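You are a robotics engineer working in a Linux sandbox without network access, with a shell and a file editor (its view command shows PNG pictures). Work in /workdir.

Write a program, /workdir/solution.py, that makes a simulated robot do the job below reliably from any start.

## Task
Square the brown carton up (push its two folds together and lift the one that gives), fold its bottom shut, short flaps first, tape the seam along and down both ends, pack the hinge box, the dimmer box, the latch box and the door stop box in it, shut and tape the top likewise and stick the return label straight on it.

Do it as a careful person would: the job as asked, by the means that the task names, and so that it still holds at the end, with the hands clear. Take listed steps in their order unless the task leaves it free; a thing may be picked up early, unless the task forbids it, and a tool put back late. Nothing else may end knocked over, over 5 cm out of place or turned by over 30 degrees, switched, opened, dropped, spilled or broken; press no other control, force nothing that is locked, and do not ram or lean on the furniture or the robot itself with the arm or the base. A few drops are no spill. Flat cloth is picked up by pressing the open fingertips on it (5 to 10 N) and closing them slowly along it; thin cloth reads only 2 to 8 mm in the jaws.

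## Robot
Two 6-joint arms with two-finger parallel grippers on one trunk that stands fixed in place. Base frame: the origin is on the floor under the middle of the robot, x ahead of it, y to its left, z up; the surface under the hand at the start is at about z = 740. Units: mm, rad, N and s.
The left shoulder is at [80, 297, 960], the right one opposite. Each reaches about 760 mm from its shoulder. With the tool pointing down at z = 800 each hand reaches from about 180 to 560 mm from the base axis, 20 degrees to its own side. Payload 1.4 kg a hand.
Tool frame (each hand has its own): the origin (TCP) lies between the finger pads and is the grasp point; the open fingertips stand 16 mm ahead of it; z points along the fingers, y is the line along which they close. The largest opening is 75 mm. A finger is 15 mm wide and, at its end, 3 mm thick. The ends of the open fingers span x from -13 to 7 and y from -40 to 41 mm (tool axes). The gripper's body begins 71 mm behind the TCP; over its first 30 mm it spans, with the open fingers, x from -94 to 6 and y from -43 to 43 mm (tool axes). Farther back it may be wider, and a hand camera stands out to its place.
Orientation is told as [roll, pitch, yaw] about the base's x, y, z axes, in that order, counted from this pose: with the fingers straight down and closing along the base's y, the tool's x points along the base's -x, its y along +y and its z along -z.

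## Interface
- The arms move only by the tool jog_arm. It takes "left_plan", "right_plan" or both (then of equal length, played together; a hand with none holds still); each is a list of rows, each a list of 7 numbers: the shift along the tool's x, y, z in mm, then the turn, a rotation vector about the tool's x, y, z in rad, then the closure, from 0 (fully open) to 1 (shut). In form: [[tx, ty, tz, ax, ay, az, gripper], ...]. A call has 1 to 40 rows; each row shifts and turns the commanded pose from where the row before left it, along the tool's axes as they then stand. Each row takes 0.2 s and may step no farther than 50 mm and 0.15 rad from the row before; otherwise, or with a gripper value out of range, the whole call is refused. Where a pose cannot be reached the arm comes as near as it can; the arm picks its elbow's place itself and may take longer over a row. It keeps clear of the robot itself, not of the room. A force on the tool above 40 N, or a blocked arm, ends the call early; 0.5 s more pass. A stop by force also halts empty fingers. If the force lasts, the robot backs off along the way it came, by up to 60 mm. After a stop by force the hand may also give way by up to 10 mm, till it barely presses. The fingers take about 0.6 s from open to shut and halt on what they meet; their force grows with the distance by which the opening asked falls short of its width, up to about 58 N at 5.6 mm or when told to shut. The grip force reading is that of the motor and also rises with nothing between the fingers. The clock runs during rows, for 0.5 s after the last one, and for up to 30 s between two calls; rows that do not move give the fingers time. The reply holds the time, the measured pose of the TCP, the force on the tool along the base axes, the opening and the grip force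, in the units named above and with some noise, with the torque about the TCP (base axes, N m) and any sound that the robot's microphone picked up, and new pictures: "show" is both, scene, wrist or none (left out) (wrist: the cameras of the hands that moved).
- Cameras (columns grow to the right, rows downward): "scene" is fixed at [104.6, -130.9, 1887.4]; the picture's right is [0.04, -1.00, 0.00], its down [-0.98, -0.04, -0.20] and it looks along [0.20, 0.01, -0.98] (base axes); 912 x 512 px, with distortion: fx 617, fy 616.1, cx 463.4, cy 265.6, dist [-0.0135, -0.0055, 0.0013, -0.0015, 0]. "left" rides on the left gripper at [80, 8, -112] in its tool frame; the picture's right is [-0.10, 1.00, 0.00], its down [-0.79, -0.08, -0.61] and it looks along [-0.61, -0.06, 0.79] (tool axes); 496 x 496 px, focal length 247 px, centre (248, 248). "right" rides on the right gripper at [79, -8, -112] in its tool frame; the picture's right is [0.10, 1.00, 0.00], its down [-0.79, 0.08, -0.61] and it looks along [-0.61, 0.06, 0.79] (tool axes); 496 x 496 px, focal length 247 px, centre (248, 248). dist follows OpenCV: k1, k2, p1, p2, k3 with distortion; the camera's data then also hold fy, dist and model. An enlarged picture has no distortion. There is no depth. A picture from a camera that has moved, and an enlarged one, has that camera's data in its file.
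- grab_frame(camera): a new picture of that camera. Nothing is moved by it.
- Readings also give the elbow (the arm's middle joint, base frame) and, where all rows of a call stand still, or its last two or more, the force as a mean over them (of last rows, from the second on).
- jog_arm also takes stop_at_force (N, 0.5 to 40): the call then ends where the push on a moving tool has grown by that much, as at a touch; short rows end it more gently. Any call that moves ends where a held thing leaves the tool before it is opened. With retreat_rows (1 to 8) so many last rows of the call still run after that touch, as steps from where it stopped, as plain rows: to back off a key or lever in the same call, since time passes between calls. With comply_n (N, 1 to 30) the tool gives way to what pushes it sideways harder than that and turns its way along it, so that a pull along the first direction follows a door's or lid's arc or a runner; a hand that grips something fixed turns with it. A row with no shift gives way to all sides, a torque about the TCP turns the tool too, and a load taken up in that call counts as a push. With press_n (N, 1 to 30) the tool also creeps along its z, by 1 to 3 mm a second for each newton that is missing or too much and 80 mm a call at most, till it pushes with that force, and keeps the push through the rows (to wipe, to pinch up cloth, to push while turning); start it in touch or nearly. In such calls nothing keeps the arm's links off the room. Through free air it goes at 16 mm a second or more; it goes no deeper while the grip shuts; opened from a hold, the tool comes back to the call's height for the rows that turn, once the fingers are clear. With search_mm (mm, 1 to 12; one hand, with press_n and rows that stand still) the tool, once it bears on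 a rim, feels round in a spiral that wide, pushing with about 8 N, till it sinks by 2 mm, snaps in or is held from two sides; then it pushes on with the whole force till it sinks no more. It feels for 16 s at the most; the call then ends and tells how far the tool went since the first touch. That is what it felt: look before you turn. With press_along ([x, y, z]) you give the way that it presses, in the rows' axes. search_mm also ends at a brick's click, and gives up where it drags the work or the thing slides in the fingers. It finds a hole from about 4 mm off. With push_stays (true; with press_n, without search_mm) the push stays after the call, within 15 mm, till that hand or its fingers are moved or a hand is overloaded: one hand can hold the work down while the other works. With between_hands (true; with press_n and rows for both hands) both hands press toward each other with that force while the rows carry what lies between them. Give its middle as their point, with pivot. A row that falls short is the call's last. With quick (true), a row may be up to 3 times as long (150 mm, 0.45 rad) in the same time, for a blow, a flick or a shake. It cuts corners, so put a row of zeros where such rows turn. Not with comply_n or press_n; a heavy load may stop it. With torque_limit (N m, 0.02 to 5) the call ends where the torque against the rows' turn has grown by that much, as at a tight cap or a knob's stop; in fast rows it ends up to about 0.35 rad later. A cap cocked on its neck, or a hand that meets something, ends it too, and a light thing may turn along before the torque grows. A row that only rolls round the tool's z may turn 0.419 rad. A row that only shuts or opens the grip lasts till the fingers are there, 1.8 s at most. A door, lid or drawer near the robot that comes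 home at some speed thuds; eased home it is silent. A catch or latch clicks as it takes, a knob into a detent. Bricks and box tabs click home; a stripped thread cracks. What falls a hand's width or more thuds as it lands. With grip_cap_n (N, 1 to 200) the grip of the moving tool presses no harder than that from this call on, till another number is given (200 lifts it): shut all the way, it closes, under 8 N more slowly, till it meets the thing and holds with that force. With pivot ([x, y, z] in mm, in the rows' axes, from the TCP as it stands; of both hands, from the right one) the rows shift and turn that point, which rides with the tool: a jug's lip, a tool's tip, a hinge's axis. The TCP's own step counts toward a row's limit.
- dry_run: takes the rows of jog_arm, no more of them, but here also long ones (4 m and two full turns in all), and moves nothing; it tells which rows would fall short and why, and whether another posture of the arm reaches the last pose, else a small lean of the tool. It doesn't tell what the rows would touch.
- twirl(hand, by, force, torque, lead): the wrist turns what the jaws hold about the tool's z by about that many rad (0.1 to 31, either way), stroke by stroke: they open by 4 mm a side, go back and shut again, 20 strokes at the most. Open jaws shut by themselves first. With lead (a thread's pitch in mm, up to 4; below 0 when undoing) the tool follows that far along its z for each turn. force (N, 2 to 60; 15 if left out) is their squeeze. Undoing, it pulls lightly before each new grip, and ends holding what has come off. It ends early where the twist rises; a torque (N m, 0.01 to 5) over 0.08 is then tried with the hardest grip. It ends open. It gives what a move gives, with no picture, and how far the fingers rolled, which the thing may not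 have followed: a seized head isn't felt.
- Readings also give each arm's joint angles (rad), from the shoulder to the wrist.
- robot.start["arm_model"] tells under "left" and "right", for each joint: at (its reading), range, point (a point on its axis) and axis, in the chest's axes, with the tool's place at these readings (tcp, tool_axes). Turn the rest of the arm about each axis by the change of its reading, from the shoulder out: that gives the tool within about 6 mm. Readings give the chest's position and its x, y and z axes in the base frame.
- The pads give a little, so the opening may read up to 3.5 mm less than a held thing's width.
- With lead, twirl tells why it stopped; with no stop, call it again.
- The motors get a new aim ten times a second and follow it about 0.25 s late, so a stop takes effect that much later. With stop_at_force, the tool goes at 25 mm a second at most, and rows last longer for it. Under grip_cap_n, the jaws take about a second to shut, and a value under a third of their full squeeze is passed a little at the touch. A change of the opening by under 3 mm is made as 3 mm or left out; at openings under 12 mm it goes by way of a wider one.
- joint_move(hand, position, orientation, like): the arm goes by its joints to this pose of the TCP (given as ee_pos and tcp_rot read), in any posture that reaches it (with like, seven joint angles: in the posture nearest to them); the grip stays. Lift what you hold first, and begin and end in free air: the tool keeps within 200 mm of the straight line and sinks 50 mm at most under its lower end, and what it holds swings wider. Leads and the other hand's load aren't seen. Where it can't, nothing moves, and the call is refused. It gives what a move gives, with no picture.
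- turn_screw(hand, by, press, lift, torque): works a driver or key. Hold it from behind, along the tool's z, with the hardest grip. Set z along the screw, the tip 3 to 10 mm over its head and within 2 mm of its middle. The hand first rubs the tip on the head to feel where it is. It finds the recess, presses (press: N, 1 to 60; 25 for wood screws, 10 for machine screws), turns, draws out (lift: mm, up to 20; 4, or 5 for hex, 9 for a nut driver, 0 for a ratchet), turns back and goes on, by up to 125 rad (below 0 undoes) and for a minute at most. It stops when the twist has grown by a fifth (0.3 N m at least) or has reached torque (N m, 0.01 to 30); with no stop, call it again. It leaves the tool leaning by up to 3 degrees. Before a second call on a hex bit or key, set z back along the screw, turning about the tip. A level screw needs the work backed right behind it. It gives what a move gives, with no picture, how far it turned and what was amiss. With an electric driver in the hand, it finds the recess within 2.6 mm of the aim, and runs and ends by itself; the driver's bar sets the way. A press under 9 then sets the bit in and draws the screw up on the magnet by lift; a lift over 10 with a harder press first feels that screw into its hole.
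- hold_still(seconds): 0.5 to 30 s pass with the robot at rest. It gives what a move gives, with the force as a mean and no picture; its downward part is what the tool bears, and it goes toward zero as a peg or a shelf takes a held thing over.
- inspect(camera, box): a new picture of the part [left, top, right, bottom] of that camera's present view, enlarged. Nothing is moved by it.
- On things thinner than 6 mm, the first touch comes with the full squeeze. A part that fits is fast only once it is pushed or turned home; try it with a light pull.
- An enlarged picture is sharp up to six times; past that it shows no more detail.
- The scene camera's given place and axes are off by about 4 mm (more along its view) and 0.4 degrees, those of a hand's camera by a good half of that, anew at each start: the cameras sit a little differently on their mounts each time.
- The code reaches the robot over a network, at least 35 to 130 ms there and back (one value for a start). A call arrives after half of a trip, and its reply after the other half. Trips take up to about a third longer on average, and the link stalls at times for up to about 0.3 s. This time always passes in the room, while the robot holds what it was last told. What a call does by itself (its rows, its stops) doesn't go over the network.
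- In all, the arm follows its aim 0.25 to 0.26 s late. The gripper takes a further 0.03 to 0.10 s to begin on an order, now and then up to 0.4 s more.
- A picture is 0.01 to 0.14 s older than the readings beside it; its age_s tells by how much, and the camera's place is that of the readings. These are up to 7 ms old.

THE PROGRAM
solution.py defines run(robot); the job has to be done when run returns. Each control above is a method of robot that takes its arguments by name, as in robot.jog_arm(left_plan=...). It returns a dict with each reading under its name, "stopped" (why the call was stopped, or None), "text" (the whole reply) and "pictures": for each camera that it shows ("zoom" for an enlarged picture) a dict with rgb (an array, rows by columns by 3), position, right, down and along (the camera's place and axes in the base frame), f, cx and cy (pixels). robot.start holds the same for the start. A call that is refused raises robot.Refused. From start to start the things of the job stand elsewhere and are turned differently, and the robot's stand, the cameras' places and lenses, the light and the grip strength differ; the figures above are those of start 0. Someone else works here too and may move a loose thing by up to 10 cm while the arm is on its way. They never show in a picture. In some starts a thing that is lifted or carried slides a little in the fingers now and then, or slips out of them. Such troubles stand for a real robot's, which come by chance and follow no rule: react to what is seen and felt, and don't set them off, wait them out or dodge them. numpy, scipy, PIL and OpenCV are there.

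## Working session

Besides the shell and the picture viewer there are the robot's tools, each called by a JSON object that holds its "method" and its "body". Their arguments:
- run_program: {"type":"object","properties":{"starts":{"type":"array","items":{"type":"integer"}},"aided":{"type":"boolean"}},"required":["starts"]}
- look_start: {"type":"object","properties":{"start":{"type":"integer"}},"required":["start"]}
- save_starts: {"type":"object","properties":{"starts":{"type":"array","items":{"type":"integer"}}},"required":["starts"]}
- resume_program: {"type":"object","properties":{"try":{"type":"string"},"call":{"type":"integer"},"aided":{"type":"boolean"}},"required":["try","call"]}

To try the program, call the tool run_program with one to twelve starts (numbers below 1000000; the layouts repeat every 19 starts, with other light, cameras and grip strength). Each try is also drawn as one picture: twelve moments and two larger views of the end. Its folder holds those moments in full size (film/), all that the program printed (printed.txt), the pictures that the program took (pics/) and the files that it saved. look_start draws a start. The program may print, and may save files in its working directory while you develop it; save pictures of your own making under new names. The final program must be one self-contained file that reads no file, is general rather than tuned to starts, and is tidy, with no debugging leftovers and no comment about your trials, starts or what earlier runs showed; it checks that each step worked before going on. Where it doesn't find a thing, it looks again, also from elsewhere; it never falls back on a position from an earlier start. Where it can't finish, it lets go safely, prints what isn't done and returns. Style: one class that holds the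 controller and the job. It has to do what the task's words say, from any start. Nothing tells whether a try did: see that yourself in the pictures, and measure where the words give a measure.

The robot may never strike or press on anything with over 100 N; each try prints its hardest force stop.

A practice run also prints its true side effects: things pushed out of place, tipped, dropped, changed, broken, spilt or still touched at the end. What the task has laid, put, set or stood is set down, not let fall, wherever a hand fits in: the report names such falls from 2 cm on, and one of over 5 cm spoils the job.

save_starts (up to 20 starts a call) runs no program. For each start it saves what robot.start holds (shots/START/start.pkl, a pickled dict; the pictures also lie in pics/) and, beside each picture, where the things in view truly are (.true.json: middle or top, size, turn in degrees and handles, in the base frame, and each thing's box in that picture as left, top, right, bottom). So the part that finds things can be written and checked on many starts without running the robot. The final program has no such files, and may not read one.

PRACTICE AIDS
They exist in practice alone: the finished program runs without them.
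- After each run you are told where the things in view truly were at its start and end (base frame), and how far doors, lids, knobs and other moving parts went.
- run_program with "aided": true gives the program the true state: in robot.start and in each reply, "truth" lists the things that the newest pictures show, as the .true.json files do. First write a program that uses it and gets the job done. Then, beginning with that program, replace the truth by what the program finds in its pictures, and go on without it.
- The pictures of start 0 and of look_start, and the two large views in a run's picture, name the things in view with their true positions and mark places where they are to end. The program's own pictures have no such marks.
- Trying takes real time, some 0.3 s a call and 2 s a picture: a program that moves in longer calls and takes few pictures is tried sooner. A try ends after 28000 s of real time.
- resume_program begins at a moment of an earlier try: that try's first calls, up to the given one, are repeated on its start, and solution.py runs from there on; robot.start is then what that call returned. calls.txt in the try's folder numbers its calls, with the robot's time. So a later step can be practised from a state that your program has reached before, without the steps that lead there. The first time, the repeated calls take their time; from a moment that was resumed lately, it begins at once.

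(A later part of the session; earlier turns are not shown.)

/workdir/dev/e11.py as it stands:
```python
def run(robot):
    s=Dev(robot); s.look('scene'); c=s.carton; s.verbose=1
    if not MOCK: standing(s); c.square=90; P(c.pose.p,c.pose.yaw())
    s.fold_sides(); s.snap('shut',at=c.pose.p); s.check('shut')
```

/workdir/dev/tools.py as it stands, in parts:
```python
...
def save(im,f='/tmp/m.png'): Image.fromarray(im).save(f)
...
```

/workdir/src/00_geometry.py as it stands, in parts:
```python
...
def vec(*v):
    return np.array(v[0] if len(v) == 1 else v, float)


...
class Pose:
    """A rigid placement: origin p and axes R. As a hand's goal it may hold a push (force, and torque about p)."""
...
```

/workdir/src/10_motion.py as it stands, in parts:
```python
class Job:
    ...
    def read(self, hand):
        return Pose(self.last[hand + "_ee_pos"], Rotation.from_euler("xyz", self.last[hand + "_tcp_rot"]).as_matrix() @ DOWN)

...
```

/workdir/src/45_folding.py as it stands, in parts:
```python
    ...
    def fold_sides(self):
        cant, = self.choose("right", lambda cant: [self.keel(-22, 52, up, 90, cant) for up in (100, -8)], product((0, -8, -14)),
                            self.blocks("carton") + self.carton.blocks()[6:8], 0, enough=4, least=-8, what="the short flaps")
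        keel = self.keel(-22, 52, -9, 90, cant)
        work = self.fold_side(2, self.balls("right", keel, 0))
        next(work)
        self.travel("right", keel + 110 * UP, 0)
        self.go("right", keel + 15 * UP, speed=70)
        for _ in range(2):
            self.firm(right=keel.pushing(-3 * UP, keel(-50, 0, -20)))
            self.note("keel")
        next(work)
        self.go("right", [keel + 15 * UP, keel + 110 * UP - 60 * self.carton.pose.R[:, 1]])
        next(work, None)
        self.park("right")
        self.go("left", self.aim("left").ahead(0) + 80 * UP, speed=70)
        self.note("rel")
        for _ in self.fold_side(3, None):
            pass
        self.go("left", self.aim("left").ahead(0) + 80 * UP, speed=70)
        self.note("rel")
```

```bash
cd /workdir && cat src/00_geometry.py src/05_space.py
```

```text
import re
from itertools import product

import cv2
import numpy as np
from scipy import sparse
from scipy.optimize import least_squares
from scipy.spatial.distance import cdist
from scipy.spatial.transform import Rotation

HANDS = ("left", "right")
SIDE = {"left": 1, "right": -1}
OTHER = {"left": "right", "right": "left"}
DOWN = np.diag([-1.0, 1.0, -1.0])
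UP = np.array([0.0, 0.0, 1.0])
LIMITS = np.array([[-2.58309, 3.01942], [-1.53589, 2.05949], [0.03491, 3.05433],
                   [-1.53589, 1.53589], [0.03491, 3.10669], [-2.05949, 2.05949]])
STIFFNESS = np.array([80.0, 80.0, 80.0, 10.5, 10.5, 10.0])  # N m / rad
TABLE = 740.0


def vec(*v):
    return np.array(v[0] if len(v) == 1 else v, float)


def unit(v):
    v = np.asarray(v, float)
    return v / np.linalg.norm(v, axis=-1, keepdims=True)


def norm(v):
    return np.linalg.norm(v, axis=-1)


def rot(v):
    """Rotation matrix of a rotation vector."""
    return cv2.Rodrigues(np.asarray(v, float))[0]


def log(R):
    return Rotation.from_matrix(R).as_rotvec()


def rx(deg):
    return rot([np.radians(deg), 0, 0])


def ry(deg):
    return rot([0, np.radians(deg), 0])


def rz(deg):
    return rot([0, 0, np.radians(deg)])


def sin(deg):
    return np.sin(np.radians(deg))


def cos(deg):
    return np.cos(np.radians(deg))


def heading(v):
    return np.degrees(np.arctan2(v[1], v[0]))


def wrap(deg, period=360.0):
    return (deg + period / 2) % period - period / 2


def axes(z, x=None, y=None):
    """Tool axes with z as given and x (or y) as near as can be to the one given."""
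    z = unit(z)
    if x is None:
        x = np.cross(y, z)
    x = unit(vec(x) - z * np.dot(x, z))
    return np.column_stack([x, np.cross(z, x), z])


def pointing(bearing, dip, roll=0.0):
    """Tool axes with the fingers toward a bearing, dipped below the level and rolled (0: camera underneath)."""
    return rz(bearing) @ ry(dip - 90) @ DOWN @ rz(roll)


class Pose:
    """A rigid placement: origin p and axes R. As a hand's goal it may hold a push (force, and torque about p)."""

    def __init__(self, p=(0, 0, 0), R=np.eye(3), push=np.zeros(6)):
        self.p, self.R, self.push = vec(p), vec(R), push

    def __call__(self, *points):
        return vec(*points) @ self.R.T + self.p

    def __matmul__(self, other):
        return Pose(self(other.p), self.R @ other.R)

    def __add__(self, shift):
        return Pose(self.p + vec(shift), self.R, self.push)

    def inv(self):
        return Pose(-self.R.T @ self.p, self.R.T)

    def ahead(self, mm):
        return Pose(self(0, 0, mm), self.R)

    def pushing(self, force, point=None):
        lever = np.zeros(3) if point is None else (vec(point) - self.p) / 1000
        return Pose(self.p, self.R, np.r_[force, np.cross(lever, force)])

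    def toward(self, other, t):
        return Pose(self.p + t * (other.p - self.p), self.R @ rot(t * log(self.R.T @ other.R)),
                    self.push + t * (other.push - self.push))

    def yaw(self):
        return heading(self.R[:, 0])


def tip_at(point, R):
    """The tool's pose with its fingertips at a point."""
    return Pose(point, R).ahead(-16)


def forward(hand, q):
    """The tool's pose at these joint angles."""
    s = SIDE[hand]
    fore = q[1] + q[2] - np.pi / 2
    pitch = fore + q[3]
    r = 20 + 264 * np.sin(q[1]) + 245 * np.cos(fore) + 60 * np.sin(fore) + 74 * np.cos(pitch)
    z = 264 * np.cos(q[1]) - 245 * np.sin(fore) + 60 * np.cos(fore) - 74 * np.sin(pitch)
    base = rot([0, 0, -s * q[0]])
    R = base @ rot([0, pitch - np.pi / 2, 0]) @ rot([s * (q[4] - np.pi / 2), 0, 0]) @ DOWN @ rot([0, 0, -s * q[5]])
    return Pose(vec(60, 300 * s, 960) + base @ vec(r, 0, z) + R @ vec(44, 0, 166.25), R)


def inverse(hand, pose):
    """Joint angles for a tool pose, and the least room to a limit in degrees (below 0: out of reach)."""
    s = SIDE[hand]
    d = pose(-44, 0, -166.25) - vec(60, 300 * s, 960)
    azimuth = np.arctan2(d[1], d[0])
    local = rot([0, 0, -azimuth]) @ pose.R
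    pitch = np.arctan2(-local[2, 2], local[0, 2])
    pitch += 2 * np.pi * (pitch < -2.0)
    lean = np.arcsin(np.clip(local[1, 2], -1, 1))
    u, v = np.hypot(d[0], d[1]) - 20 - 74 * np.cos(pitch), d[2] + 74 * np.sin(pitch)
    upper, fore, span = 264.0, np.hypot(245, 60), np.hypot(u, v)
    bend = np.arccos(np.clip((span ** 2 - upper ** 2 - fore ** 2) / (2 * upper * fore), -1, 1))
    shoulder = np.arctan2(u, v) - np.arctan2(fore * np.sin(bend), upper + fore * np.cos(bend))
    elbow = bend + np.arctan2(60, 245)
    rest = (rot([0, pitch - np.pi / 2, 0]) @ rot([lean, 0, 0]) @ DOWN).T @ local
    q = vec(-s * azimuth, shoulder, elbow, pitch - shoulder - elbow + np.pi / 2, np.pi / 2 + s * lean,
            -s * np.arctan2(rest[1, 0], rest[0, 0]))
    room = np.degrees(np.minimum(q - LIMITS[:, 0], LIMITS[:, 1] - q)).min()
    return q, min(room, upper + fore - span)


def jacobian(hand, q):
    """Tool speed (m) and spin for each joint's speed."""
    a = forward(hand, q)
    columns = []
    for step in np.eye(6) * 1e-5:
        b = forward(hand, q + step)
        spin = b.R @ a.R.T
        columns.append(np.r_[(b.p - a.p) / 1000, spin[2, 1], spin[0, 2], spin[1, 0]] / 1e-5)
    return np.column_stack(columns)


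class View:
    """A picture with the place and lens of its camera."""

    def __init__(self, name, picture):
        self.name, self.rgb = name, picture["rgb"]
        R = np.column_stack([picture[k] for k in ("right", "down", "along")])
        self.told = self.pose = Pose(picture["position"], Rotation.from_matrix(R).as_matrix())
        self.f = vec(picture["f"], picture.get("fy") or picture["f"])
        self.c = vec(picture["cx"], picture["cy"])
        self.dist = None if picture.get("dist") is None else vec(picture["dist"])
        self.size = vec(self.rgb.shape[1], self.rgb.shape[0])

    def project(self, points):
        """Pixels (from the picture's corner) of points; those behind the camera land far outside."""
        d = (np.asarray(points, float) - self.pose.p) @ self.pose.R
        depth = np.maximum(d[..., 2], 1e-3)
        x, y = np.clip(d[..., 0] / depth, -50, 50), np.clip(d[..., 1] / depth, -50, 50)
        if self.dist is not None:
            k1, k2, p1, p2, k3 = self.dist
            r2 = np.minimum(x * x + y * y, 2.0)
            k = 1 + r2 * (k1 + r2 * (k2 + r2 * k3))
            x, y = x * k + 2 * p1 * x * y + p2 * (r2 + 2 * x * x), y * k + p1 * (r2 + 2 * y * y) + 2 * p2 * x * y
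        return np.stack([x, y], -1) * self.f + self.c

    def rays(self, pixels):
        """Unit rays through pixels, in the camera's axes."""
        xy = (np.atleast_2d(pixels) - self.c) / self.f
        if self.dist is not None:
            xy = cv2.undistortPoints(xy[:, None], np.eye(3), self.dist)[:, 0]
        return unit(np.c_[xy, np.ones(len(xy))])

    def on_plane(self, pixels, point, normal=(0, 0, 1)):
        d = self.rays(pixels) @ self.pose.R.T
        return self.pose.p + d * ((vec(point) - self.pose.p) @ vec(normal) / (d @ vec(normal)))[:, None]

    def sample(self, pixels, image=None):
        uv = (pixels - 0.5).astype(np.float32)
        return cv2.remap(self.rgb if image is None else image, uv[..., 0], uv[..., 1], cv2.INTER_LINEAR)

    def inside(self, pixels, border=2):
        return ((pixels > border) & (pixels < self.size - border)).all(-1)


class Failed(Exception):
    """A step of the job could not be done."""



class Block:
    """A box-shaped obstacle: the pose of its middle and its size."""

    def __init__(self, pose, size):
        self.pose, self.size = pose, vec(size)


def chain(a, b, count):
    """Balls (x, y, z, radius) in a row."""
    return np.linspace(a, b, count)


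FINGER = np.vstack([chain((4, 1.5, 13, 3), (3, 3, -6, 4), 4), chain((-5, 1.5, 13, 3), (-17, 3, -6, 4), 4),
                    chain((1, 5, -16, 6), (-3, 11, -50, 11), 4), chain((-28, 5, -16, 6), (-84, 11, -52, 11), 6),
                    chain((-18, 8, -32, 9), (-44, 11, -50, 11), 2)])
PALM = np.vstack([chain((-80, y, -76, 19), (0, y, -76, 19), 4) for y in (-28, 0, 28)]
                 + [chain((-44, 0, -108, 31), (-44, 0, -166, 34), 3), chain((0, 0, -122, 9), (66, 0, -122, 9), 5),
                    [(89, 0, -122, 23)]])


def placed(pose, balls):
    return np.c_[pose(balls[:, :3]), balls[:, 3]]


def arm_balls(hand, q, opening, held=None):
    """Balls that cover the fingers, the hand, the arm and what it holds."""
    tool = forward(hand, q)
    finger = FINGER + (0, opening / 2, 0, 0)
    out, up = vec(np.cos(q[0]), -SIDE[hand] * np.sin(q[0]), 0), vec(0, 0, 1)
    fore = q[1] + q[2] - np.pi / 2
    along, over = [(out * np.cos(a) - up * np.sin(a)) for a in (fore + q[3], fore + q[3] - np.pi / 2)]
    shoulder = vec(60, 300 * SIDE[hand], 960) + 20 * out
    elbow = shoulder + 264 * (out * np.sin(q[1]) + up * np.cos(q[1]))
    wrist = tool(-44, 0, -166.25)
    joint = wrist - 74 * along
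    return np.vstack([placed(tool, np.vstack([finger, finger * (1, -1, 1, 1), PALM] + ([] if held is None else [held]))),
                      [np.r_[wrist + 50 * over, 42], np.r_[wrist - 40 * along + 35 * over, 32]],
                      chain(np.r_[joint, 42], np.r_[joint - 245 * (out * np.cos(fore) - up * np.sin(fore)), 44], 6),
                      chain(np.r_[elbow, 52], np.r_[0.5 * (elbow + shoulder), 46], 3)])


def distance(balls, blocks):
    """The least gap between balls and blocks."""
    if not blocks:
        return 999.0
    local = (balls[None, :, :3] - vec([b.pose.p for b in blocks])[:, None]) @ vec([b.pose.R for b in blocks])
    beyond = np.abs(local) - vec([b.size for b in blocks])[:, None] / 2
    return (norm(np.maximum(beyond, 0)) + np.minimum(beyond.max(2), 0) - balls[:, 3]).min()


def ball_distance(a, b):
    return (cdist(a[:, :3], b[:, :3]) - a[:, 3:] - b[:, 3]).min()


class Carton:
    """The carton: the pose of its middle (x across, y along the seam, z toward the upper end), how square it is
    (90 degrees) and how far its flaps are folded in, in the order +y, -y (short), +x, -x (long)."""

    WIDTH, LENGTH, BOARD, FLAP, SHORT, LONG = 174.0, 243.2, 3.5, 85.0, 47.0, 50.5
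    HALF = vec(WIDTH + BOARD, LENGTH + BOARD, 2 * LONG + BOARD) / 2

    def __init__(self, pose, square=90.0, upper=(0, 0, 0, 0), lower=(0, 0, 0, 0)):
        self.pose, self.square, self.upper, self.lower = pose, square, vec(upper), vec(lower)

    def wall(self, k):
        """The pose of a wall's middle (x outward), its width and half its height."""
        side = 1 - 2 * (k % 2)
        if k < 2:
            return self.pose @ Pose((0, side * self.LENGTH / 2, 0), rz(self.square - 90 + side * 90)), self.WIDTH, self.SHORT
        middle = side * self.WIDTH / 2 * vec(sin(self.square), -cos(self.square), 0)
        return self.pose @ Pose(middle, rz(90 - side * 90)), self.LENGTH, self.LONG

    def flap(self, k, end=1, angle=None):
        """The pose of a flap's hinge: x out of its outer face, z from the hinge to its edge."""
        wall, _, half = self.wall(k)
        angle = (self.upper if end > 0 else self.lower)[k] if angle is None else angle
        return wall @ Pose((0, 0, end * half), rx(90 - 90 * end) @ ry(-angle))

    def blocks(self):
        """The four walls, the upper flaps and the lower flaps."""
        walls = [self.wall(k) for k in range(4)]
        return ([Block(pose, (self.BOARD, width, 2 * half)) for pose, width, half in walls]
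                + [Block(self.flap(k, end).ahead(self.FLAP / 2), (self.BOARD, 160 if k < 2 else 240, self.FLAP))
                   for end in (1, -1) for k in range(4)])
```

```bash
cd /workdir && cat src/10_motion.py src/12_planning.py src/40_turning.py
```

```text
class Job:
    """The controller of the two arms and the packing job."""

    def __init__(self, robot):
        self.robot = robot
        self.last = robot.start
        self.offset = {h: np.zeros(6) for h in HANDS}
        self.lens_error = {c: Pose() for c in HANDS + ("scene",)}
        self.mount = {h: self.read(h).inv() @ View(h, robot.start["pictures"][h]).told for h in HANDS}
        self.sent = {h: self.read(h) for h in HANDS}
        self.goal = dict(self.sent)
        self.load = {h: None for h in HANDS}
        self.grip = {h: 0.0 for h in HANDS}
        self.held = {h: None for h in HANDS}
        self.extra = {h: np.zeros(3) for h in HANDS}
        self.point = {h: vec(0, 0, 16) for h in HANDS}
        self.things = {}
        self.carton = None

    # ---- poses: "read" is what the motors tell, all others are corrected by the joint offsets

    def read(self, hand):
        return Pose(self.last[hand + "_ee_pos"], Rotation.from_euler("xyz", self.last[hand + "_tcp_rot"]).as_matrix() @ DOWN)

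    def corrected(self, hand, pose):
        return forward(hand, inverse(hand, pose)[0] + self.offset[hand])

    def at(self, hand):
        return self.corrected(hand, self.read(hand))

    def aim(self, hand):
        return self.goal[hand]

    def give(self, hand, pose):
        """How far the soft joints yield to the pose's push and to the weight in the hand."""
        push = pose.push
        if self.load[hand] is not None:
            weight, middle = self.load[hand]
            push = push + pose.pushing((0, 0, weight), pose(middle)).push
        return jacobian(hand, inverse(hand, pose)[0]).T @ push / STIFFNESS if push.any() else np.zeros(6)

    def spring(self, hand, point):
        """The arm's stiffness (N/mm, a matrix) at a point that rides with the tool."""
        pose = self.aim(hand)
        J = vec([pose.pushing(f, point).push for f in np.eye(3)]) @ jacobian(hand, inverse(hand, pose)[0])
        return np.linalg.inv(1000 * (J / STIFFNESS) @ J.T + 0.3 * np.eye(3))

    def room(self, hand, pose):
        """Least distance to a joint limit (degrees) or to the end of the reach (mm)."""
        q, room = inverse(hand, pose)
        q = q - self.offset[hand]
        return min(room + 3 * (room > 3), np.degrees(np.minimum(q - LIMITS[:, 0], LIMITS[:, 1] - q)).min())

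    def force(self, hand):
        return vec(self.last[hand + "_force"])

    def width(self, hand):
        return float(self.last[hand + "_grip_width"])

    # ---- motion

    def row(self, hand, pose, closure):
        """The row that leads from the pose last sent to this one."""
        self.goal[hand], self.grip[hand] = pose, closure
        q = inverse(hand, pose)[0] - self.offset[hand] + self.give(hand, pose)
        step = self.sent[hand].inv() @ forward(hand, np.clip(q, LIMITS[:, 0] + 0.005, LIMITS[:, 1] - 0.005))
        shift, turn = step.p, log(step.R)
        scale = 1 / max(1.0, norm(shift) / 49.5, norm(turn) / 0.149)
        self.sent[hand] = self.sent[hand] @ Pose(shift * scale, rot(turn * scale))
        return [round(float(v), 6) for v in np.r_[shift * scale, turn * scale, closure]]

    def play(self, plans, **options):
        """Play lists of (pose, closure), one a row. Returns False if the motion was stopped or fell short."""
        count, first = max(len(plan) for plan in plans.values()), 0
        while first < count:
            rows, passed = {hand: [] for hand in plans}, {hand: [] for hand in plans}
            for (hand, plan), i in product(plans.items(), range(first, min(count, first + 40))):
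                rows[hand].append(self.row(hand, *plan[min(i, len(plan) - 1)]))
                passed[hand].append((self.sent[hand], self.goal[hand]))
            self.last = self.robot.jog_arm(**{hand + "_plan": rows[hand] for hand in plans}, **options)
            short = dict(re.findall(r"(left|right) hand out of reach[^:]*: row (\d+)", self.last["text"]))
            if not self.last["stopped"] and not short:
                first += 40
                continue
            for hand in plans:
                if self.last["stopped"] or hand in short:
                    self.sent[hand], self.goal[hand] = self.read(hand), self.at(hand)
                else:
                    self.sent[hand], self.goal[hand] = passed[hand][int(short[OTHER[hand]]) - 1]
            slip = re.search(r"row (\d+).*held thing left", self.last["stopped"] or "")
            if not slip or any(self.held[hand] is not None for hand in plans):
                return False
            first += max(1, int(slip[1]))  # card that yields between the fingers is no lost load
        return True

    def move(self, left=None, right=None, speed=150.0, spin=35.0, grip=None, rest=0, joints=False, **options):
        """Move through poses on straight lines (or by the joints), at mm/s and degrees/s."""
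        ways = {h: w if isinstance(w, list) else [w] for h, w in (("left", left), ("right", right)) if w is not None}
        now = {h: self.aim(h) for h in ways}
        closure = {h: self.grip[h] if grip is None else grip.get(h, self.grip[h]) if isinstance(grip, dict) else grip for h in ways}
        plans = {h: [] for h in ways}
        for i in range(max(len(w) for w in ways.values())):
            goal = {h: w[min(i, len(w) - 1)] for h, w in ways.items()}
            seconds = 0.0
            for h in ways:
                probe = [self.between(h, now[h], goal[h], t, joints) for t in np.linspace(0, 1, 7 if joints else 2)]
                seconds = max(seconds, norm(goal[h].push[:3] - now[h].push[:3]) / 10)
                for a, b in zip(probe, probe[1:]):
                    part = max(norm(b.p - a.p) / speed, np.degrees(norm(log(a.R.T @ b.R))) / spin)
                    seconds = max(seconds, part * (len(probe) - 1))
            count = max(1, int(np.ceil(seconds / 0.2 - 0.05)))
            for h in ways:
                plans[h] += [(self.between(h, now[h], goal[h], k / count, joints), closure[h]) for k in range(1, count + 1)]
            now = goal
        return self.play({h: plan + plan[-1:] * rest for h, plan in plans.items()}, **options)

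    @staticmethod
    def between(hand, a, b, t, joints):
        if not joints:
            return a.toward(b, t)
        pose = forward(hand, (1 - t) * inverse(hand, a)[0] + t * inverse(hand, b)[0])
        return Pose(pose.p, pose.R, a.push + t * (b.push - a.push))

    def go(self, hand, way, **options):
        return self.move(**{hand: way}, **options)

    def jaws(self, hand, opening, rest=3, **options):
        """Set the opening in mm."""
        return self.go(hand, self.aim(hand), grip=float(np.clip(1 - opening / 75, 0, 1)), rest=rest, **options)

    def settle(self, within=0.8, tries=3, **goals):
        """Move to poses in free air, and take out what the joints' friction leaves over."""
        sent = dict(goals)
        self.move(**sent, speed=60, rest=1)
        for _ in range(tries):
            misses = {h: goals[h].p - self.at(h).p for h in goals}
            if max(norm(m) for m in misses.values()) < within:
                break
            sent = {h: sent[h] + 0.8 * np.clip(misses[h], -8, 8) for h in goals}
            self.move(**sent, speed=60, rest=1)
        return {h: sent[h].p - goals[h].p for h in goals}


    def firm(self, cap=7.0, free=None, **options):
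        """One short move in contact. What it falls short by adds to the push of the next, which makes the arms stiff.
        Along a hand's free direction the push stays as given."""
        goals = {h: options.pop(h) for h in HANDS if h in options}
        pushed = {h: Pose(g.p, g.R, g.push + g.pushing(self.extra[h], g(self.point[h])).push) for h, g in goals.items()}
        done = self.move(**pushed, **{"speed": 60, **options})
        for hand, goal in goals.items():
            point = goal(self.point[hand])
            keep = np.eye(3) - (np.outer(free[hand], free[hand]) if free and hand in free else 0)
            more = keep @ self.spring(hand, point) @ keep @ (point - self.at(hand)(self.point[hand]))
            extra = self.extra[hand] + 0.6 * more
            self.extra[hand] = extra * min(1.0, cap / (norm(extra) + 1e-6))
        return done

    def ease(self, *hands):
        for hand in hands or HANDS:
            self.extra[hand] = np.zeros(3)
    # ---- keeping clear of things

    def blocks(self, *without):
        found = {"table": [Block(Pose((0, 0, TABLE - 50)), (4000, 4000, 100))],
                 "trunk": [Block(Pose((-20, 0, 885)), (360, 820, 30)), Block(Pose((-50, 0, 1400)), (70, 70, 1000))],
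                 "carton": self.carton.blocks() if self.carton else [], **self.things}
        return [block for name, blocks in found.items() if name not in without for block in blocks]

    def balls(self, hand, pose=None, opening=None):
        q = pose if isinstance(pose, np.ndarray) else inverse(hand, pose or self.aim(hand))[0]
        if opening is None:
            opening = max(self.width(hand), 75 * (1 - self.grip[hand]))
        return arm_balls(hand, q, opening, self.held[hand])

    def rate(self, hand, way, blocks, opening=None, other=None, touching=0, enough=15.0, beat=-999.0):
        """The least of joint room (degrees) and clearance (mm) along a way. Blocks may be given pose by pose."""
        worst = enough
        for pose in way:
            worst = min(worst, self.room(hand, pose))
            if worst <= beat:
                return worst
        for i, pose in enumerate(way):
            balls = self.balls(hand, pose, opening)
            if touching:
                balls = balls[norm(balls[:, :3] - pose(0, 0, 16)) > touching]
            worst = min(worst, distance(balls, blocks[i] if isinstance(blocks[0], list) else blocks),
                        999 if other is None else ball_distance(balls, other) - 18)
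            if worst <= beat:
                break
        return worst

    def choose(self, hand, make, options, blocks, opening=None, other=None, touching=0, enough=15.0, least=0.0, what="the work"):
        """The first of the options whose way is rated high enough, or else the best."""
        best, rating = None, -999.0
        for option in options:
            this = self.rate(hand, make(*option), blocks, opening, other, touching, enough, rating)
            if this > rating:
                best, rating = option, this
            if rating >= enough:
                break
        if rating < least:
            raise Failed("the %s hand has no room for %s" % (hand, what))
        return best

    def route(self, hand, goal, blocks, opening=None):
        """Joint angles to pass through on a free way to the goal (two random trees, then short cuts)."""
        other = self.balls(OTHER[hand])
        ends = [inverse(hand, pose)[0] for pose in (self.aim(hand), goal)]
        low, high = LIMITS[:, 0] + self.offset[hand] + 0.04, LIMITS[:, 1] + self.offset[hand] - 0.04

        def gap(balls):
            return min(distance(balls, blocks), ball_distance(balls, other) - 18)

        end_balls = [self.balls(hand, q, opening) for q in ends]
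        end_gaps = [gap(balls) - 2 for balls in end_balls]

        def free(a, b):
            t = 0.0
            while t < 1:
                balls = self.balls(hand, a + t * (b - a), opening)
                needed = min([20.0] + [g + 0.1 * norm(balls - e).max() for g, e in zip(end_gaps, end_balls)])
                spare = gap(balls) - needed
                if spare < 0:
                    return False
                t += (0.8 * spare + 6) / (100 * norm(self.balls(hand, a + (t + 0.01) * (b - a), opening) - balls).max() + 1e-6)
            return True

        if free(*ends):
            return ends[1:]
        random = np.random.default_rng(0)
        trees = [[[q]] for q in ends]
        for attempt in range(1500):
            own, far = trees[attempt % 2], trees[1 - attempt % 2]
            wish = ends[0] + random.uniform(0, 1, 6) * (ends[1] - ends[0]) + random.normal(0, 0.3 + attempt / 2000, 6)
            branch = min(own, key=lambda b: norm(b[-1] - wish))
            step = np.clip(wish, low, high) - branch[-1]
            q = branch[-1] + step * min(1.0, random.uniform(0.1, 0.9) / norm(step))
            if not free(q, branch[-1]):
                continue
            own.append(branch + [q])
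            meeting = min(far, key=lambda b: norm(b[-1] - q))
            if free(q, meeting[-1]):
                path = (own[-1] + meeting[::-1])[::1 - 2 * (attempt % 2)]
                for _ in range(40):
                    i, j = sorted(random.choice(len(path) - 1, 2, replace=False))
                    a, b = [path[k] + random.uniform() * (path[k + 1] - path[k]) for k in (i, j)]
                    if free(a, b):
                        path = path[:i + 1] + [a, b] + path[j + 1:]
                corners = [0]
                while corners[-1] < len(path) - 1:
                    i = corners[-1]
                    corners.append(next(j for j in range(len(path) - 1, i, -1) if j == i + 1 or free(path[i], path[j])))
                return [path[i] for i in corners[1:]]
        raise Failed("no free way for the %s arm" % hand)

    def travel(self, hand, goal, opening=None, blocks=None, speed=220.0):
        """Bring a hand to a pose through free air, around what stands in the way."""
        widest = None if opening is None else max(opening, self.width(hand))
        way = [forward(hand, q) for q in self.route(hand, goal, self.blocks() if blocks is None else blocks, widest)]
        if not self.go(hand, [pose for pose in way for _ in range(2)], joints=True, speed=speed, spin=40,
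                       grip=None if opening is None else 1 - opening / 75):
            raise Failed("the %s arm met something on its way" % hand)


    def travel_both(self, **goals):
        """Bring both hands to their (pose, opening), in an order in which neither is in the other's way."""
        gaps = {h: ball_distance(self.balls(h, *goals[h]), self.balls(OTHER[h])) for h in HANDS}
        first = max(HANDS, key=gaps.get)
        if gaps[first] < 35:
            self.park(OTHER[first])
        for hand in (first, OTHER[first]):
            self.travel(hand, *goals[hand])
    # ---- turning the carton

    def park(self, hand):
        side = SIDE[hand]
        self.travel(hand, Pose((290, side * 340, 1050), pointing(-side * 45, 60)))

    def stand_up(self, spot, height):
        """Take the lying carton by the near flap of its roof and rock it over its far edge onto its far end."""
        carton = self.carton
        pinch = vec(Carton.WIDTH / 2, 0, Carton.LONG + 68)
        foot = vec(-Carton.HALF[0], 0, -height)
        reach = pinch - foot
        poise = np.degrees(np.arctan2(reach[2], reach[0]))
        start = Pose(carton.flap(2)(0, 0, 68), rz(heading(-carton.pose.R[:, 2])))

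        def pose(turn, roll, dip, steep, tilt):
            rise = ry(tilt - 90) @ reach
            carried = np.clip((tilt - 25) / (poise - 25), 0, 1)
            place = start.toward(spot @ Pose((foot[0] + max(rise[0], 0), 0, 0)), carried)
            R = place.R @ ry(np.clip(tilt + 8, dip, steep)) @ pointing(turn, 0, roll)
            return Pose(np.r_[place.p[:2], TABLE + rise[2]], R).ahead(-7)

        def way(*option):
            return [pose(*option, 0).ahead(-45)] + [pose(*option, t) for t in (0, 25, 42, poise, 75, 90)]

        hand, others = "right", self.blocks("carton")
        self.park("left")
        options = [(turn, roll, dip, steep) for dip, steep, turn, roll in product((24, 30, 36), (60, 52), (0, 15, -15, 30), (90, -90))]
        option = self.choose(hand, way, options, others, 34, enough=8, what="standing the carton up")
        self.travel(hand, way(*option)[0], 34)
        self.go(hand, pose(*option, 0), speed=60, rest=1)
        self.jaws(hand, 0)
        if self.width(hand) < 1.5:
            raise Failed("the flap was missed")
        self.go(hand, [pose(*option, t) for t in np.linspace(5, poise + 6, 12)], speed=90)
        self.go(hand, [pose(*option, t) for t in np.linspace(poise + 6, 80, 4)], speed=70, grip=1 - 15 / 75)
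        self.go(hand, [pose(*option, t) for t in (85, 90)], speed=50, grip=1 - 24 / 75, rest=2)
        self.go(hand, [pose(*option, 90), pose(*option, 90).ahead(-25) + (0, 0, 25)], speed=60, grip=0.4)
        self.carton = Carton(Pose(np.r_[spot.p[:2], TABLE + height], spot.R), carton.square, carton.upper, carton.lower)
```

```bash
cd /workdir && cat dev/harness.py dev/x_common.py dev/b.py dev/mock.py
```

```text
import json,pickle,base64,zlib,time,traceback
from PIL import Image
np.set_printoptions(precision=1,suppress=True,linewidth=200)
MOCK=False
class Counter:
    def __init__(s,robot,n): s.__dict__.update(r=robot,n=n,start=robot.start,Refused=robot.Refused,truth=robot.start.get('truth'),log=open('log.txt','w'))
    def __getattr__(s,k):
        f=getattr(s.r,k)
        def g(**kw):
            r=f(**kw); s.n+=1
            if r.get('truth'): s.truth=r['truth']
            s.log.write('#%d %s %s | %s\n'%(s.n,k,{a:(len(b) if a.endswith('plan') else b) for a,b in kw.items()},r['text'].replace('\n',' ')[:1500])); s.log.flush()
            if r.get('stopped'): print('  [%d] STOP'%s.n,r['stopped'][:90])
            if 'out of reach' in r['text']: print('  [%d] SHORT'%s.n,r['text'].split('out of reach')[1][:140])
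            return r
        return g
def P(*a): print(*[np.round(v,1) if isinstance(v,(float,np.floating)) else v for v in a])
def I(v): return '('+','.join('%d'%round(x) for x in v)+')'
class Dev(Job):
    def __init__(s,robot):
        s.views=0
        if STATE:
            d=pickle.loads(zlib.decompress(base64.b64decode(STATE)))
            s.__dict__.update(dec(d)); s.robot=Counter(robot,s.ncall); s.last=dict(s.last,**{k:v for k,v in robot.start.items() if k.startswith(('left_','right_','time'))})
            if 'goal' not in s.__dict__: s.goal={h:s.corrected(h,s.sent[h]) for h in HANDS}; s.load={h:None for h in HANDS}
            if 'things' not in s.__dict__: s.things={}; s.carton=None; s.held={h:None for h in HANDS}
            if 'extra' not in s.__dict__: s.extra={h:np.zeros(3) for h in HANDS}; s.point={h:vec(0,0,16) for h in HANDS}
        else: Job.__init__(s,Counter(robot,0))
    def check(s,name):
        s.ncall=s.robot.n; d={k:v for k,v in s.__dict__.items() if k not in('robot',)}
        d['last']={k:v for k,v in s.last.items() if k not in('pictures','truth')}
        pickle.dump(enc(d),open('ck_%s.pk'%name,'wb')); print('CK',name,'call',s.robot.n,'t=%.0f'%s.last['time'])
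    def look(s,camera,box=None):
        v=Job.look(s,camera,box); v.call=s.robot.n
        pickle.dump(enc({k:x for k,x in v.__dict__.items() if k!='rgb'}),open('v%03d.pk'%s.robot.n,'wb')); cv2.imwrite('v%03d.png'%s.robot.n,v.rgb[...,::-1])
        pickle.dump(s.robot.truth,open('t%03d.pk'%s.robot.n,'wb'))
        return v
    def snap(s,name,cam='scene',at=None,r=260):
        box=None
        if at is not None:
            v=s.scene0 if cam=='scene' else s.look(cam); u=v.project(vec(at)); k=r*v.f[0]/norm(vec(at)-v.pose.p); h=vec(k*v.size[0]/v.size[1],k); h=h/max(1,(2*h/v.size).max())
            u=np.clip(u,h,v.size-h); box=[*(u-h),*(u+h)]
        v=s.look(cam,box); Image.fromarray(v.rgb).save(name+'.png'); return v
    def note(s,*a):
        if getattr(s,'verbose',0): s.rep(' '.join(str(np.round(v,1) if not isinstance(v,str) else v) for v in a),end=''); s.look('scene'); s.ang(s.robot.n)
        else: P(*a)
    def choose(s,hand,make,options,blocks,*a,**k):
        t=time.time(); options=list(options); least=k.pop('least',0); o=Job.choose(s,hand,make,options,blocks,*a,least=-999,**k); kk={x:y for x,y in k.items() if x!='what'}; r=s.rate(hand,make(*o),blocks,*a,**kk)
        print('#' if r>=least else '!!',hand,k.get('what'),[round(float(v)) if np.isscalar(v) and not isinstance(v,str) else '.' for v in o],'%.0f (%.1fs)'%(r,time.time()-t))
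        if r<least and not MOCK: raise Failed('no room for %s'%k.get('what'))
        return o
    def T(s): return {t['name'].replace('brown carton ',''):t for t in s.robot.truth or []}
    def ang(s,tag=''):
        T=s.T(); c=T.get('brown carton',{})
        print('  ',tag,' '.join('%s=%d'%(''.join(w[0] for w in k.replace('back','B').split()),t['now']) for k,t in sorted(T.items()) if 'now' in t and abs(t['now'])>2 and k not in('back wall',) and not(k=='right wall' and 'left wall' in T)),I(c.get('centre',[])),c.get('yaw'))
    def rep(s,tag='',hs=HANDS,end='\n'):
        o='%s'%tag
        for h in hs:
            a,c=s.at(h),s.aim(h); o+=' |%s e%s P%s w%.0f'%(h[0],I(a(s.point[h])-c(s.point[h])),I(c.push[:3]),s.width(h))
        print(o,end=end)
    def play(s,plans,**o):
        for h,pl in plans.items():
            m=min(s.room(h,p) for p,g in pl)
            if m<0: print('  !! room',h,round(m,1),'call',s.robot.n+1)
            if m<-8 and not MOCK: raise Failed('out of reach')
        r=Job.play(s,plans,**o)
        with open('k.txt','a') as f:
            for h in plans: f.write(json.dumps([s.robot.n,h,list(inverse(h,s.sent[h])[0]),list(inverse(h,s.read(h))[0]),s.last[h+'_force'],s.last[h+'_ft_torque']])+'\n')
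        return r
def enc(o):
    if isinstance(o,Pose): return ('POSE',o.p,o.R,o.push)
    if isinstance(o,(Block,Carton)): return ('OBJ',type(o).__name__,enc(o.__dict__))
    if isinstance(o,View): return ('VIEW',enc({k:v for k,v in o.__dict__.items() if k!='rgb'}))
    if isinstance(o,dict): return {k:enc(v) for k,v in o.items()}
    if isinstance(o,(list,tuple)): return type(o)(enc(v) for v in o)
    return o
def dec(o):
    if isinstance(o,tuple) and o and isinstance(o[0],str) and o[0]=='OBJ':
        v=object.__new__(globals()[o[1]]); v.__dict__.update(dec(o[2])); return v
    if isinstance(o,tuple) and o and isinstance(o[0],str) and o[0]=='POSE': return Pose(*o[1:])
    if isinstance(o,tuple) and o and isinstance(o[0],str) and o[0]=='VIEW':
        v=View.__new__(View); v.__dict__.update(dec(o[1])); return v
    if isinstance(o,dict): return {k:dec(v) for k,v in o.items()}
    if isinstance(o,(list,tuple)): return type(o)(dec(v) for v in o)
    return o
def flat_frame(T):
    ins=T['inside']; C=rz(ins['yaw']+90); return Pose(vec(*ins['top'][:2],740)+C@vec(44.5,0,0),C)
def tip(P,R): return Pose(P,R).ahead(-16)
def front_frame(T):
    c=T['brown carton']; return Pose(vec(*c['centre'][:2],740),rz(c['yaw']+90))
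def gun_frame(T):
    g=T['red tape gun']; return Pose(g['centre'],rz(g['yaw']))@Pose((141,-52,0))
def lookat(s,h,cam,at,up=(0,0,1)):
    z=unit(vec(at)-vec(cam)); R=axes(z,y=-vec(up)); return Pose(cam,R)@s.mount[h].inv()
def gunR(psi,phi):
    d=vec(cos(psi),sin(psi),0); z=vec(0,0,1)
    u=-z*cos(phi)-d*sin(phi); v=-d*cos(phi)+z*sin(phi)
    return np.column_stack([u,v,np.cross(u,v)])
def clamp(h,K,pitch,gap=0,f=0,t=30):
    s=SIDE[h]; e=vec(cos(pitch),0,-sin(pitch)); n=vec(0,-s,0)
    R=axes(n*cos(t)+e*sin(t),x=n); c=-n*(123.4+gap)
    return (K@Pose(c-R@vec(7,0,16),R)).pushing(K.R@n*f,K(c))
def true_things(s):
    T=s.T()
    for n,t in T.items():
        if n.endswith('box') or n in('red tape gun',): s.things[n]=[Block(Pose(t['centre'],rz(t['yaw'])),t['size'])]
    if 'return label' in T:
        t=T['return label']; s.things['feeder']=[Block(Pose(t['centre'],rz(t['yaw']+90))@Pose((15,0,-37)),(145,120,76))]
    s.things['card']=[Block(Pose((675,42,873),ry(25)),(10,420,300))]
def true_carton(T):
    g=lambda n:vec(T[n]['centre'])
    return Carton(front_frame(T)@Pose((0,-87*cos(T['left wall']['now']),1.75+87*sin(T['left wall']['now'])),ry(-90)),T['left wall']['now'])
import itertools
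def standing(s):
    T={}
    for cam in ('scene','left','right'):
        s.look(cam); T.update(s.T())
        if all(k in T for k in ('left wall','right wall','brown carton','back wall')): break
    g=lambda n:vec(T[n]['centre'])
    if 'left wall' in T and 'right wall' in T: y=g('left wall')-g('right wall'); c=(g('left wall')+g('right wall'))/2; yaw=wrap(heading(y)-90,180)
    else: c=(g('brown carton')+g('back wall'))/2; yaw=wrap(T['brown carton']['yaw']+90,180)
    sq=T['left wall']['now'] if 'left wall' in T else 180-T['back wall']['now']
    s.carton.pose=Pose(c,rz(yaw)); s.carton.square=sq; return s.carton
def tool(h,yaw,pitch,lean,spin):
    k=SIDE[h]; return rz(-k*yaw)@ry(-pitch)@rx(-k*lean)@DOWN@rz(k*spin)
#!/usr/bin/env python3
"""b.py exp.py [checkpoint.pk]  -> /workdir/solution.py (dev build)"""
import sys,glob,base64,zlib,ast,pickle
src=''.join(open(f).read() for f in sorted(glob.glob('/workdir/src/[0-8]*.py')))
st=base64.b64encode(zlib.compress(open(sys.argv[2],'rb').read())).decode() if len(sys.argv)>2 else ''
out=src+open('/workdir/dev/harness.py').read()+open('/workdir/dev/x_common.py').read()+'STATE=%r\n'%st+open(sys.argv[1]).read()
ast.parse(out); open('/workdir/solution.py','w').write(out)
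if st: print('resume at call',pickle.load(open(sys.argv[2],'rb'))['ncall'])
if st and '-n' not in sys.argv:
    import subprocess; sys.stdout.flush(); subprocess.run(['python3','/workdir/dev/mock.py']+sys.argv[2:])
"""kinematic dry run of solution.py: mock.py checkpoint"""
import sys,os,glob,pickle,io,contextlib,traceback
ck=os.path.abspath(sys.argv[1]); os.makedirs('/tmp/mock',exist_ok=True); os.chdir('/tmp/mock')
exec(open('/workdir/solution.py').read())
d=dec(pickle.load(open(ck,'rb'))); truth={}
for f in sorted(glob.glob(os.path.dirname(ck)+'/t[0-9]*.pk')):
    if int(f.split('/t')[-1][:-3])<=d['ncall']: truth.update({t['name']:t for t in pickle.load(open(f,'rb')) or []})
st=pickle.load(open('/workdir/shots/%d/start.pkl'%(int(os.path.dirname(ck).split('start')[-1])%19),'rb'))
class Mock:
    Refused=ValueError
    def __init__(s): s.pose=dict(d['sent']); s.state=dict(d['last'],truth=list(truth.values()),stopped=None,text=''); s.start=dict(s.state)
    def jog_arm(s,**k):
        for h in HANDS:
            for r in k.get(h+'_plan',[]): s.pose[h]=s.pose[h]@Pose(r[:3],rot(r[3:6])); s.state[h+'_grip_width']=max(3,75*(1-r[6]))
            s.state[h+'_ee_pos']=list(s.pose[h].p); s.state[h+'_tcp_rot']=list(Rotation.from_matrix(s.pose[h].R@DOWN).as_euler('xyz'))
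        s.state['time']+=.5+.2*max(len(k.get(h+'_plan',[])) for h in HANDS); return dict(s.state)
    def hold_still(s,**k): return dict(s.state)
    def grab_frame(s,camera): return dict(text='',pictures={camera:st['pictures'][camera]})
    def inspect(s,camera,box): return dict(text='',pictures={'zoom':st['pictures'][camera]})
o=io.StringIO(); m=Mock(); MOCK=True
try:
    with contextlib.redirect_stdout(o): run(m)
except Exception: print(''.join(traceback.format_exc().splitlines(True)[-12:]))
print(''.join(l for l in o.getvalue().splitlines(True) if '!!' in l or l.startswith('#') or '-v' in sys.argv),end='')
print('mock: %.0f s'%(m.state['time']-m.start['time']))
```

```bash
cd /workdir && python3 - <<'E'
p='src/00_geometry.py'; s=open(p).read()
s=s.replace('''    def inv(self):
        return Pose(-self''','''    def __sub__(self, shift):
        return self + -vec(shift)

    def inv(self):
        return Pose(-self''')
open(p,'w').write(s)
E
python3 dev/b.py dev/e11.py runs/037_start8/ck_shifted.pk; ls runs/040_start8 | head -30; cat src/20_calibration.py | head -40
```

```text
resume at call 145
# right the short flaps [-8] -0 (0.0s)
# left folding a long flap [45, 90] 6 (0.0s)
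  !! room right -0.4 call 150
  !! room right -14.7 call 164
  !! room right -13.3 call 171
# left folding a long flap [45, 90] 6 (0.0s)
mock: 43 s
calls.txt
ck_far.pk
film
film.png
k.txt
log.txt
pics
printed.txt
solution.py
t146.pk
t147.pk
t153.pk
t155.pk
t157.pk
t159.pk
t161.pk
t163.pk
t165.pk
t167.pk
t169.pk
t171.pk
t173.pk
t175.pk
v146.pk
v146.png
v147.pk
v147.png
v153.pk
v153.png
v155.pk
    # ---- cameras and self-calibration

    def place_view(self, view):
        """Give a view the corrected place of its camera."""
        if view.name == "scene":
            view.pose = view.told @ self.lens_error["scene"]
        else:
            view.tool = self.corrected(view.name, view.told @ self.mount[view.name].inv())
            view.pose = view.tool @ self.mount[view.name] @ self.lens_error[view.name]
        return view

    def look(self, camera, box=None):
        if box is None:
            picture = self.robot.grab_frame(camera=camera)["pictures"][camera]
        else:
            picture = self.robot.inspect(camera=camera, box=[int(v) for v in box])["pictures"]["zoom"]
        view = self.place_view(View(camera, picture))
        view.opening = None if camera == "scene" else self.width(camera)
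        return view

    @staticmethod
    def features(view):
        """SIFT features of a picture and of slanted copies of it, so that far-apart views match."""
        gray = cv2.cvtColor(view.rgb, cv2.COLOR_RGB2GRAY)
        mask = np.full(gray.shape, 255, np.uint8)
        if view.name != "scene":
            outline = [(240, 200), (258, 200), (330, 315), (405, 340), (405, 420), (355, 496), (140, 496), (90, 420),
                       (90, 340), (168, 315)]
            cv2.fillPoly(mask, [np.int32(outline * view.size / 496)], 0)
        sift = cv2.SIFT_create(nfeatures=900 if view.name != "scene" else 2000, contrastThreshold=0.015)
        places, marks = [np.zeros((0, 2))], [np.zeros((0, 128), np.float32)]
        for squeeze, angle in ((1, 0), (1.8, 0), (1.8, 45), (1.8, 90), (1.8, 135)):
            M = 1.3 * np.diag([1 / squeeze, 1]) @ rz(angle)[:2, :2]
            corners = vec([(0, 0), (1, 0), (0, 1), (1, 1)]) * view.size @ M.T
            warp, size = np.c_[M, -corners.min(0)], tuple(int(v) for v in np.ptp(corners, axis=0))
            keys, marked = sift.detectAndCompute(cv2.warpAffine(gray, warp, size, flags=cv2.INTER_CUBIC),
                                                 cv2.erode(cv2.warpAffine(mask, warp, size), np.ones((9, 9))))
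            if keys:
                places.append((vec([k.pt for k in keys]) - 0.25 - warp[:, 2]) @ np.linalg.inv(M).T + 0.5)
                marks.append(np.sqrt(marked / marked.sum(1, keepdims=True)))
```

```bash
cd /workdir && sed -i 's/keel + 110 \* UP - 60 \* self.carton.pose.R\[:, 1\]/keel + 95 * UP/; s/keel + 110 \* UP, 0/keel + 100 * UP, 0/' src/45_folding.py && python3 dev/b.py dev/e11.py runs/037_start8/ck_shifted.pk
```

```text
resume at call 145
# right the short flaps [-8] -0 (0.0s)
# left folding a long flap [45, 90] 6 (0.0s)
# left folding a long flap [45, 90] 6 (0.0s)
mock: 43 s
```

{"method": "resume_program", "body": {"try": "037_start8", "call": 145, "aided": true}}

```text
start 8: the program crashed; ended at 207 s after 32 calls; force stops 0; side effects: none; picture: runs/041_start8/film.png
truly, at the start (base frame, mm): brown carton middle [353.0, 120.0, 742.0], turned -89.0 degrees; hinge box middle [352.0, 436.0, 754.0], turned -103.0 degrees; brown carton inside top [308.0, 119.0, 828.0], turned -89.0 degrees; dimmer box middle [543.0, 418.0, 759.0], turned -9.0 degrees; latch box middle [405.0, 316.0, 756.0], turned 115.0 degrees; door stop box middle [550.0, 297.0, 757.0], turned -1.0 degrees; return label middle [464.0, -403.0, 815.0], turned -89.0 degrees; brown carton back bottom flap middle [262.0, -52.0, 752.0], turned to 0.0 degrees (shut 90.0, open 0.0); brown carton back wall middle [356.0, -50.0, 752.0], turned to 178.0 degrees (shut 90.0, open 0.0); brown carton front bottom flap middle [259.0, 118.0, 742.0], turned to 0.0 degrees (shut 90.0, open 0.0); brown carton left bottom flap middle [262.0, 153.0, 749.0], turned to 0.0 degrees (shut 90.0, open 0.0); brown carton back top flap middle [450.0, -48.0, 752.0], turned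 to 0.0 degrees (shut 90.0, open 0.0); brown carton left wall middle [352.0, 155.0, 749.0], turned to 2.0 degrees (shut 90.0, open 0.0); brown carton front top flap middle [447.0, 122.0, 742.0], turned to 0.0 degrees (shut 90.0, open 0.0); brown carton left top flap middle [442.0, 157.0, 749.0], turned to 0.0 degrees (shut 90.0, open 0.0); red tape gun middle [379.0, -271.0, 769.0], turned 3.0 degrees
truly, at the end (base frame, mm): brown carton middle [341.0, -116.0, 876.0], turned -40.0 degrees; hinge box middle [352.0, 436.0, 754.0], turned -103.0 degrees; brown carton inside top [397.0, -50.0, 921.0], turned -40.0 degrees; dimmer box middle [543.0, 418.0, 759.0], turned -9.0 degrees; latch box middle [405.0, 316.0, 756.0], turned 115.0 degrees; door stop box middle [550.0, 297.0, 757.0], turned -1.0 degrees; return label middle [464.0, -403.0, 815.0], turned -89.0 degrees; brown carton left bottom flap middle [338.0, -1.0, 932.0], turned to 78.2 degrees (shut 90.0, open 0.0); brown carton left wall middle [306.0, 28.0, 876.0], turned to 88.3 degrees (shut 90.0, open 0.0); brown carton front bottom flap middle [340.0, -117.0, 970.0], turned to -1.3 degrees (shut 90.0, open 0.0); brown carton back bottom flap middle [451.0, 6.0, 969.0], turned to 13.3 degrees (shut 90.0, open 0.0); brown carton back wall middle [457.0, 13.0, 876.0], turned to 91.7 degrees (shut 90.0, open 0.0); brown carton right bottom flap middle [460.0, -101.0, 926.0], turned to 86.2 degrees (shut 90.0, open 0.0); brown carton left top flap middle [306.0, 28.0, 787.0], turned to -0.0 degrees (shut 90.0, open 0.0); brown carton front top flap middle [342.0, -115.0, 783.0], turned to 1.3 degrees (shut 90.0, open 0.0); brown carton right wall middle [492.0, -130.0, 876.0], turned to 88.3 degrees (shut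 90.0, open 0.0)
truly, parts that move: brown carton back bottom flap turns from 90 (shut) to 0 (open) degrees: 0 at the start, -5.6 to 43.5 on the way, 13.3 at the end; brown carton back wall turns from 90 (shut) to 0 (open) degrees: 178 at the start, 91.7 to 178 on the way, 91.7 at the end; brown carton front bottom flap turns from 90 (shut) to 0 (open) degrees: 0 at the start, -8.5 to 0 on the way, -1.3 at the end; brown carton left bottom flap turns from 90 (shut) to 0 (open) degrees: 0 at the start, 0 to 92 on the way, 78.2 at the end; brown carton back top flap turns from 90 (shut) to 0 (open) degrees: 0 at the start, -1.7 to 1 on the way, -0.6 at the end; brown carton left wall turns from 90 (shut) to 0 (open) degrees: 2 at the start, 2 to 88.3 on the way, 88.3 at the end; brown carton front top flap turns from 90 (shut) to 0 (open) degrees: 0 at the start, -1 to 1.3 on the way, 1.3 at the end; brown carton left top flap turns from 90 (shut) to 0 (open) degrees: 0 at the start, 0 to 0 on the way, -0 at the end
[418.5 -18.5 876. ] 34.9
# right the short flaps [-8] 0 (0.0s)
# left folding a long flap [45, 90] 6 (0.0s)
keel |l e(0,-3,3) P(0,0,0) w3 |r e(1,-2,-2) P(0,0,-3) w0   154 lbf=91 lw=88 rbf=106 (341,-68,876) -55.0
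keel |l e(0,-3,3) P(0,0,0) w3 |r e(0,-2,-2) P(0,0,-3) w0   156 lbf=92 lw=88 rbf=106 (341,-68,876) -55.0
turned |l e(1,3,4) P(0,0,-3) w3 |r e(-2,-1,0) P(0,0,-3) w0   158 Bbf=43 fbf=-8 lbf=91 lw=87 rbf=106 (359,-65,878) -50.0
down 50 |l e(6,6,8) P(0,0,-5) w20 |r e(-2,-2,0) P(0,0,-3) w0   160 Bbf=38 fbf=-2 lbf=90 lw=87 rbf=104 (355,-69,876) -49.0
down 54 |l e(5,5,5) P(-1,-1,-5) w39 |r e(-2,-2,0) P(0,0,-3) w0   162 Bbf=39 fbf=-2 lbf=90 lw=87 rbf=104 (355,-70,876) -48.0
down 60 |l e(7,7,7) P(-1,-1,-6) w39 |r e(-2,-2,-1) P(0,0,-3) w0   164 Bbf=39 fbf=-2 lbf=90 lw=87 rbf=104 (355,-70,876) -48.0
down 68 |l e(-21,-1,-19) P(-1,-2,-7) w38 |r e(1,-1,-3) P(0,0,0) w0   167 Bbf=20 lbf=78 lw=87 rbf=88 (339,-116,876) -36.0
down 78 |l e(-15,0,-12) P(0,-1,-5) w30 |r e(1,-1,-3) P(0,0,0) w0   169 Bbf=13 lbf=78 lw=87 rbf=88 (342,-122,876) -35.0
down 88 |l e(-6,0,-3) P(1,-1,-4) w20 |r e(1,-1,-3) P(0,0,0) w0   171 Bbf=9 lbf=78 lw=88 rbf=86 (342,-124,877) -38.0
rel |l e(0,-3,3) P(0,0,0) w20 |r e(0,0,1) P(0,0,0) w0   174 Bbf=13 lbf=78 lw=88 rbf=86 (341,-116,876) -40.0
# left folding a long flap [45, 90] 6 (0.0s)
Traceback (most recent call last):
  File "solution.py", line 1018, in run
    s.fold_sides(); s.snap('shut',at=c.pose.p); s.check('shut')
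    ~~~~~~~~~~~~^^
  File "solution.py", line 884, in fold_sides
    for _ in self.fold_side(3, None):
             ~~~~~~~~~~~~~~^^^^^^^^^
  File "solution.py", line 853, in fold_side
    raise Failed("a long flap was missed")
<run_path>.Failed: a long flap was missed
```

```bash
cd /workdir && ls runs/041_start8/ runs/041_start8/film | tr '\n' ' '; python3 - <<'E'
from PIL import Image
ims=[Image.open('/workdir/runs/041_start8/v%03d.png'%n) for n in (154,158,164,167)]
print(ims[0].size)
W=Image.new('RGB',(1400,1000))
for i,m in enumerate(ims): W.paste(m.crop((250,100,600,350)).resize((700,500),Image.LANCZOS),(i%2*700,i//2*500))
W.save('/tmp/m.png')
E
```

```text
runs/041_start8/: calls.txt film film.png k.txt log.txt pics printed.txt solution.py t146.pk t147.pk t154.pk t156.pk t158.pk t160.pk t162.pk t164.pk t167.pk t169.pk t171.pk t174.pk v146.pk v146.png v147.pk v147.png v154.pk v154.png v156.pk v156.png v158.pk v158.png v160.pk v160.png v162.pk v162.png v164.pk v164.png v167.pk v167.png v169.pk v169.png v171.pk v171.png v174.pk v174.png  runs/041_start8/film: 00_169s.png 01_169s.png 02_169s.png 03_179s.png 04_182s.png 05_186s.png 06_187s.png 07_189s.png 08_192s.png 09_193s.png 10_200s.png 11_207s.png (912, 512)
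```

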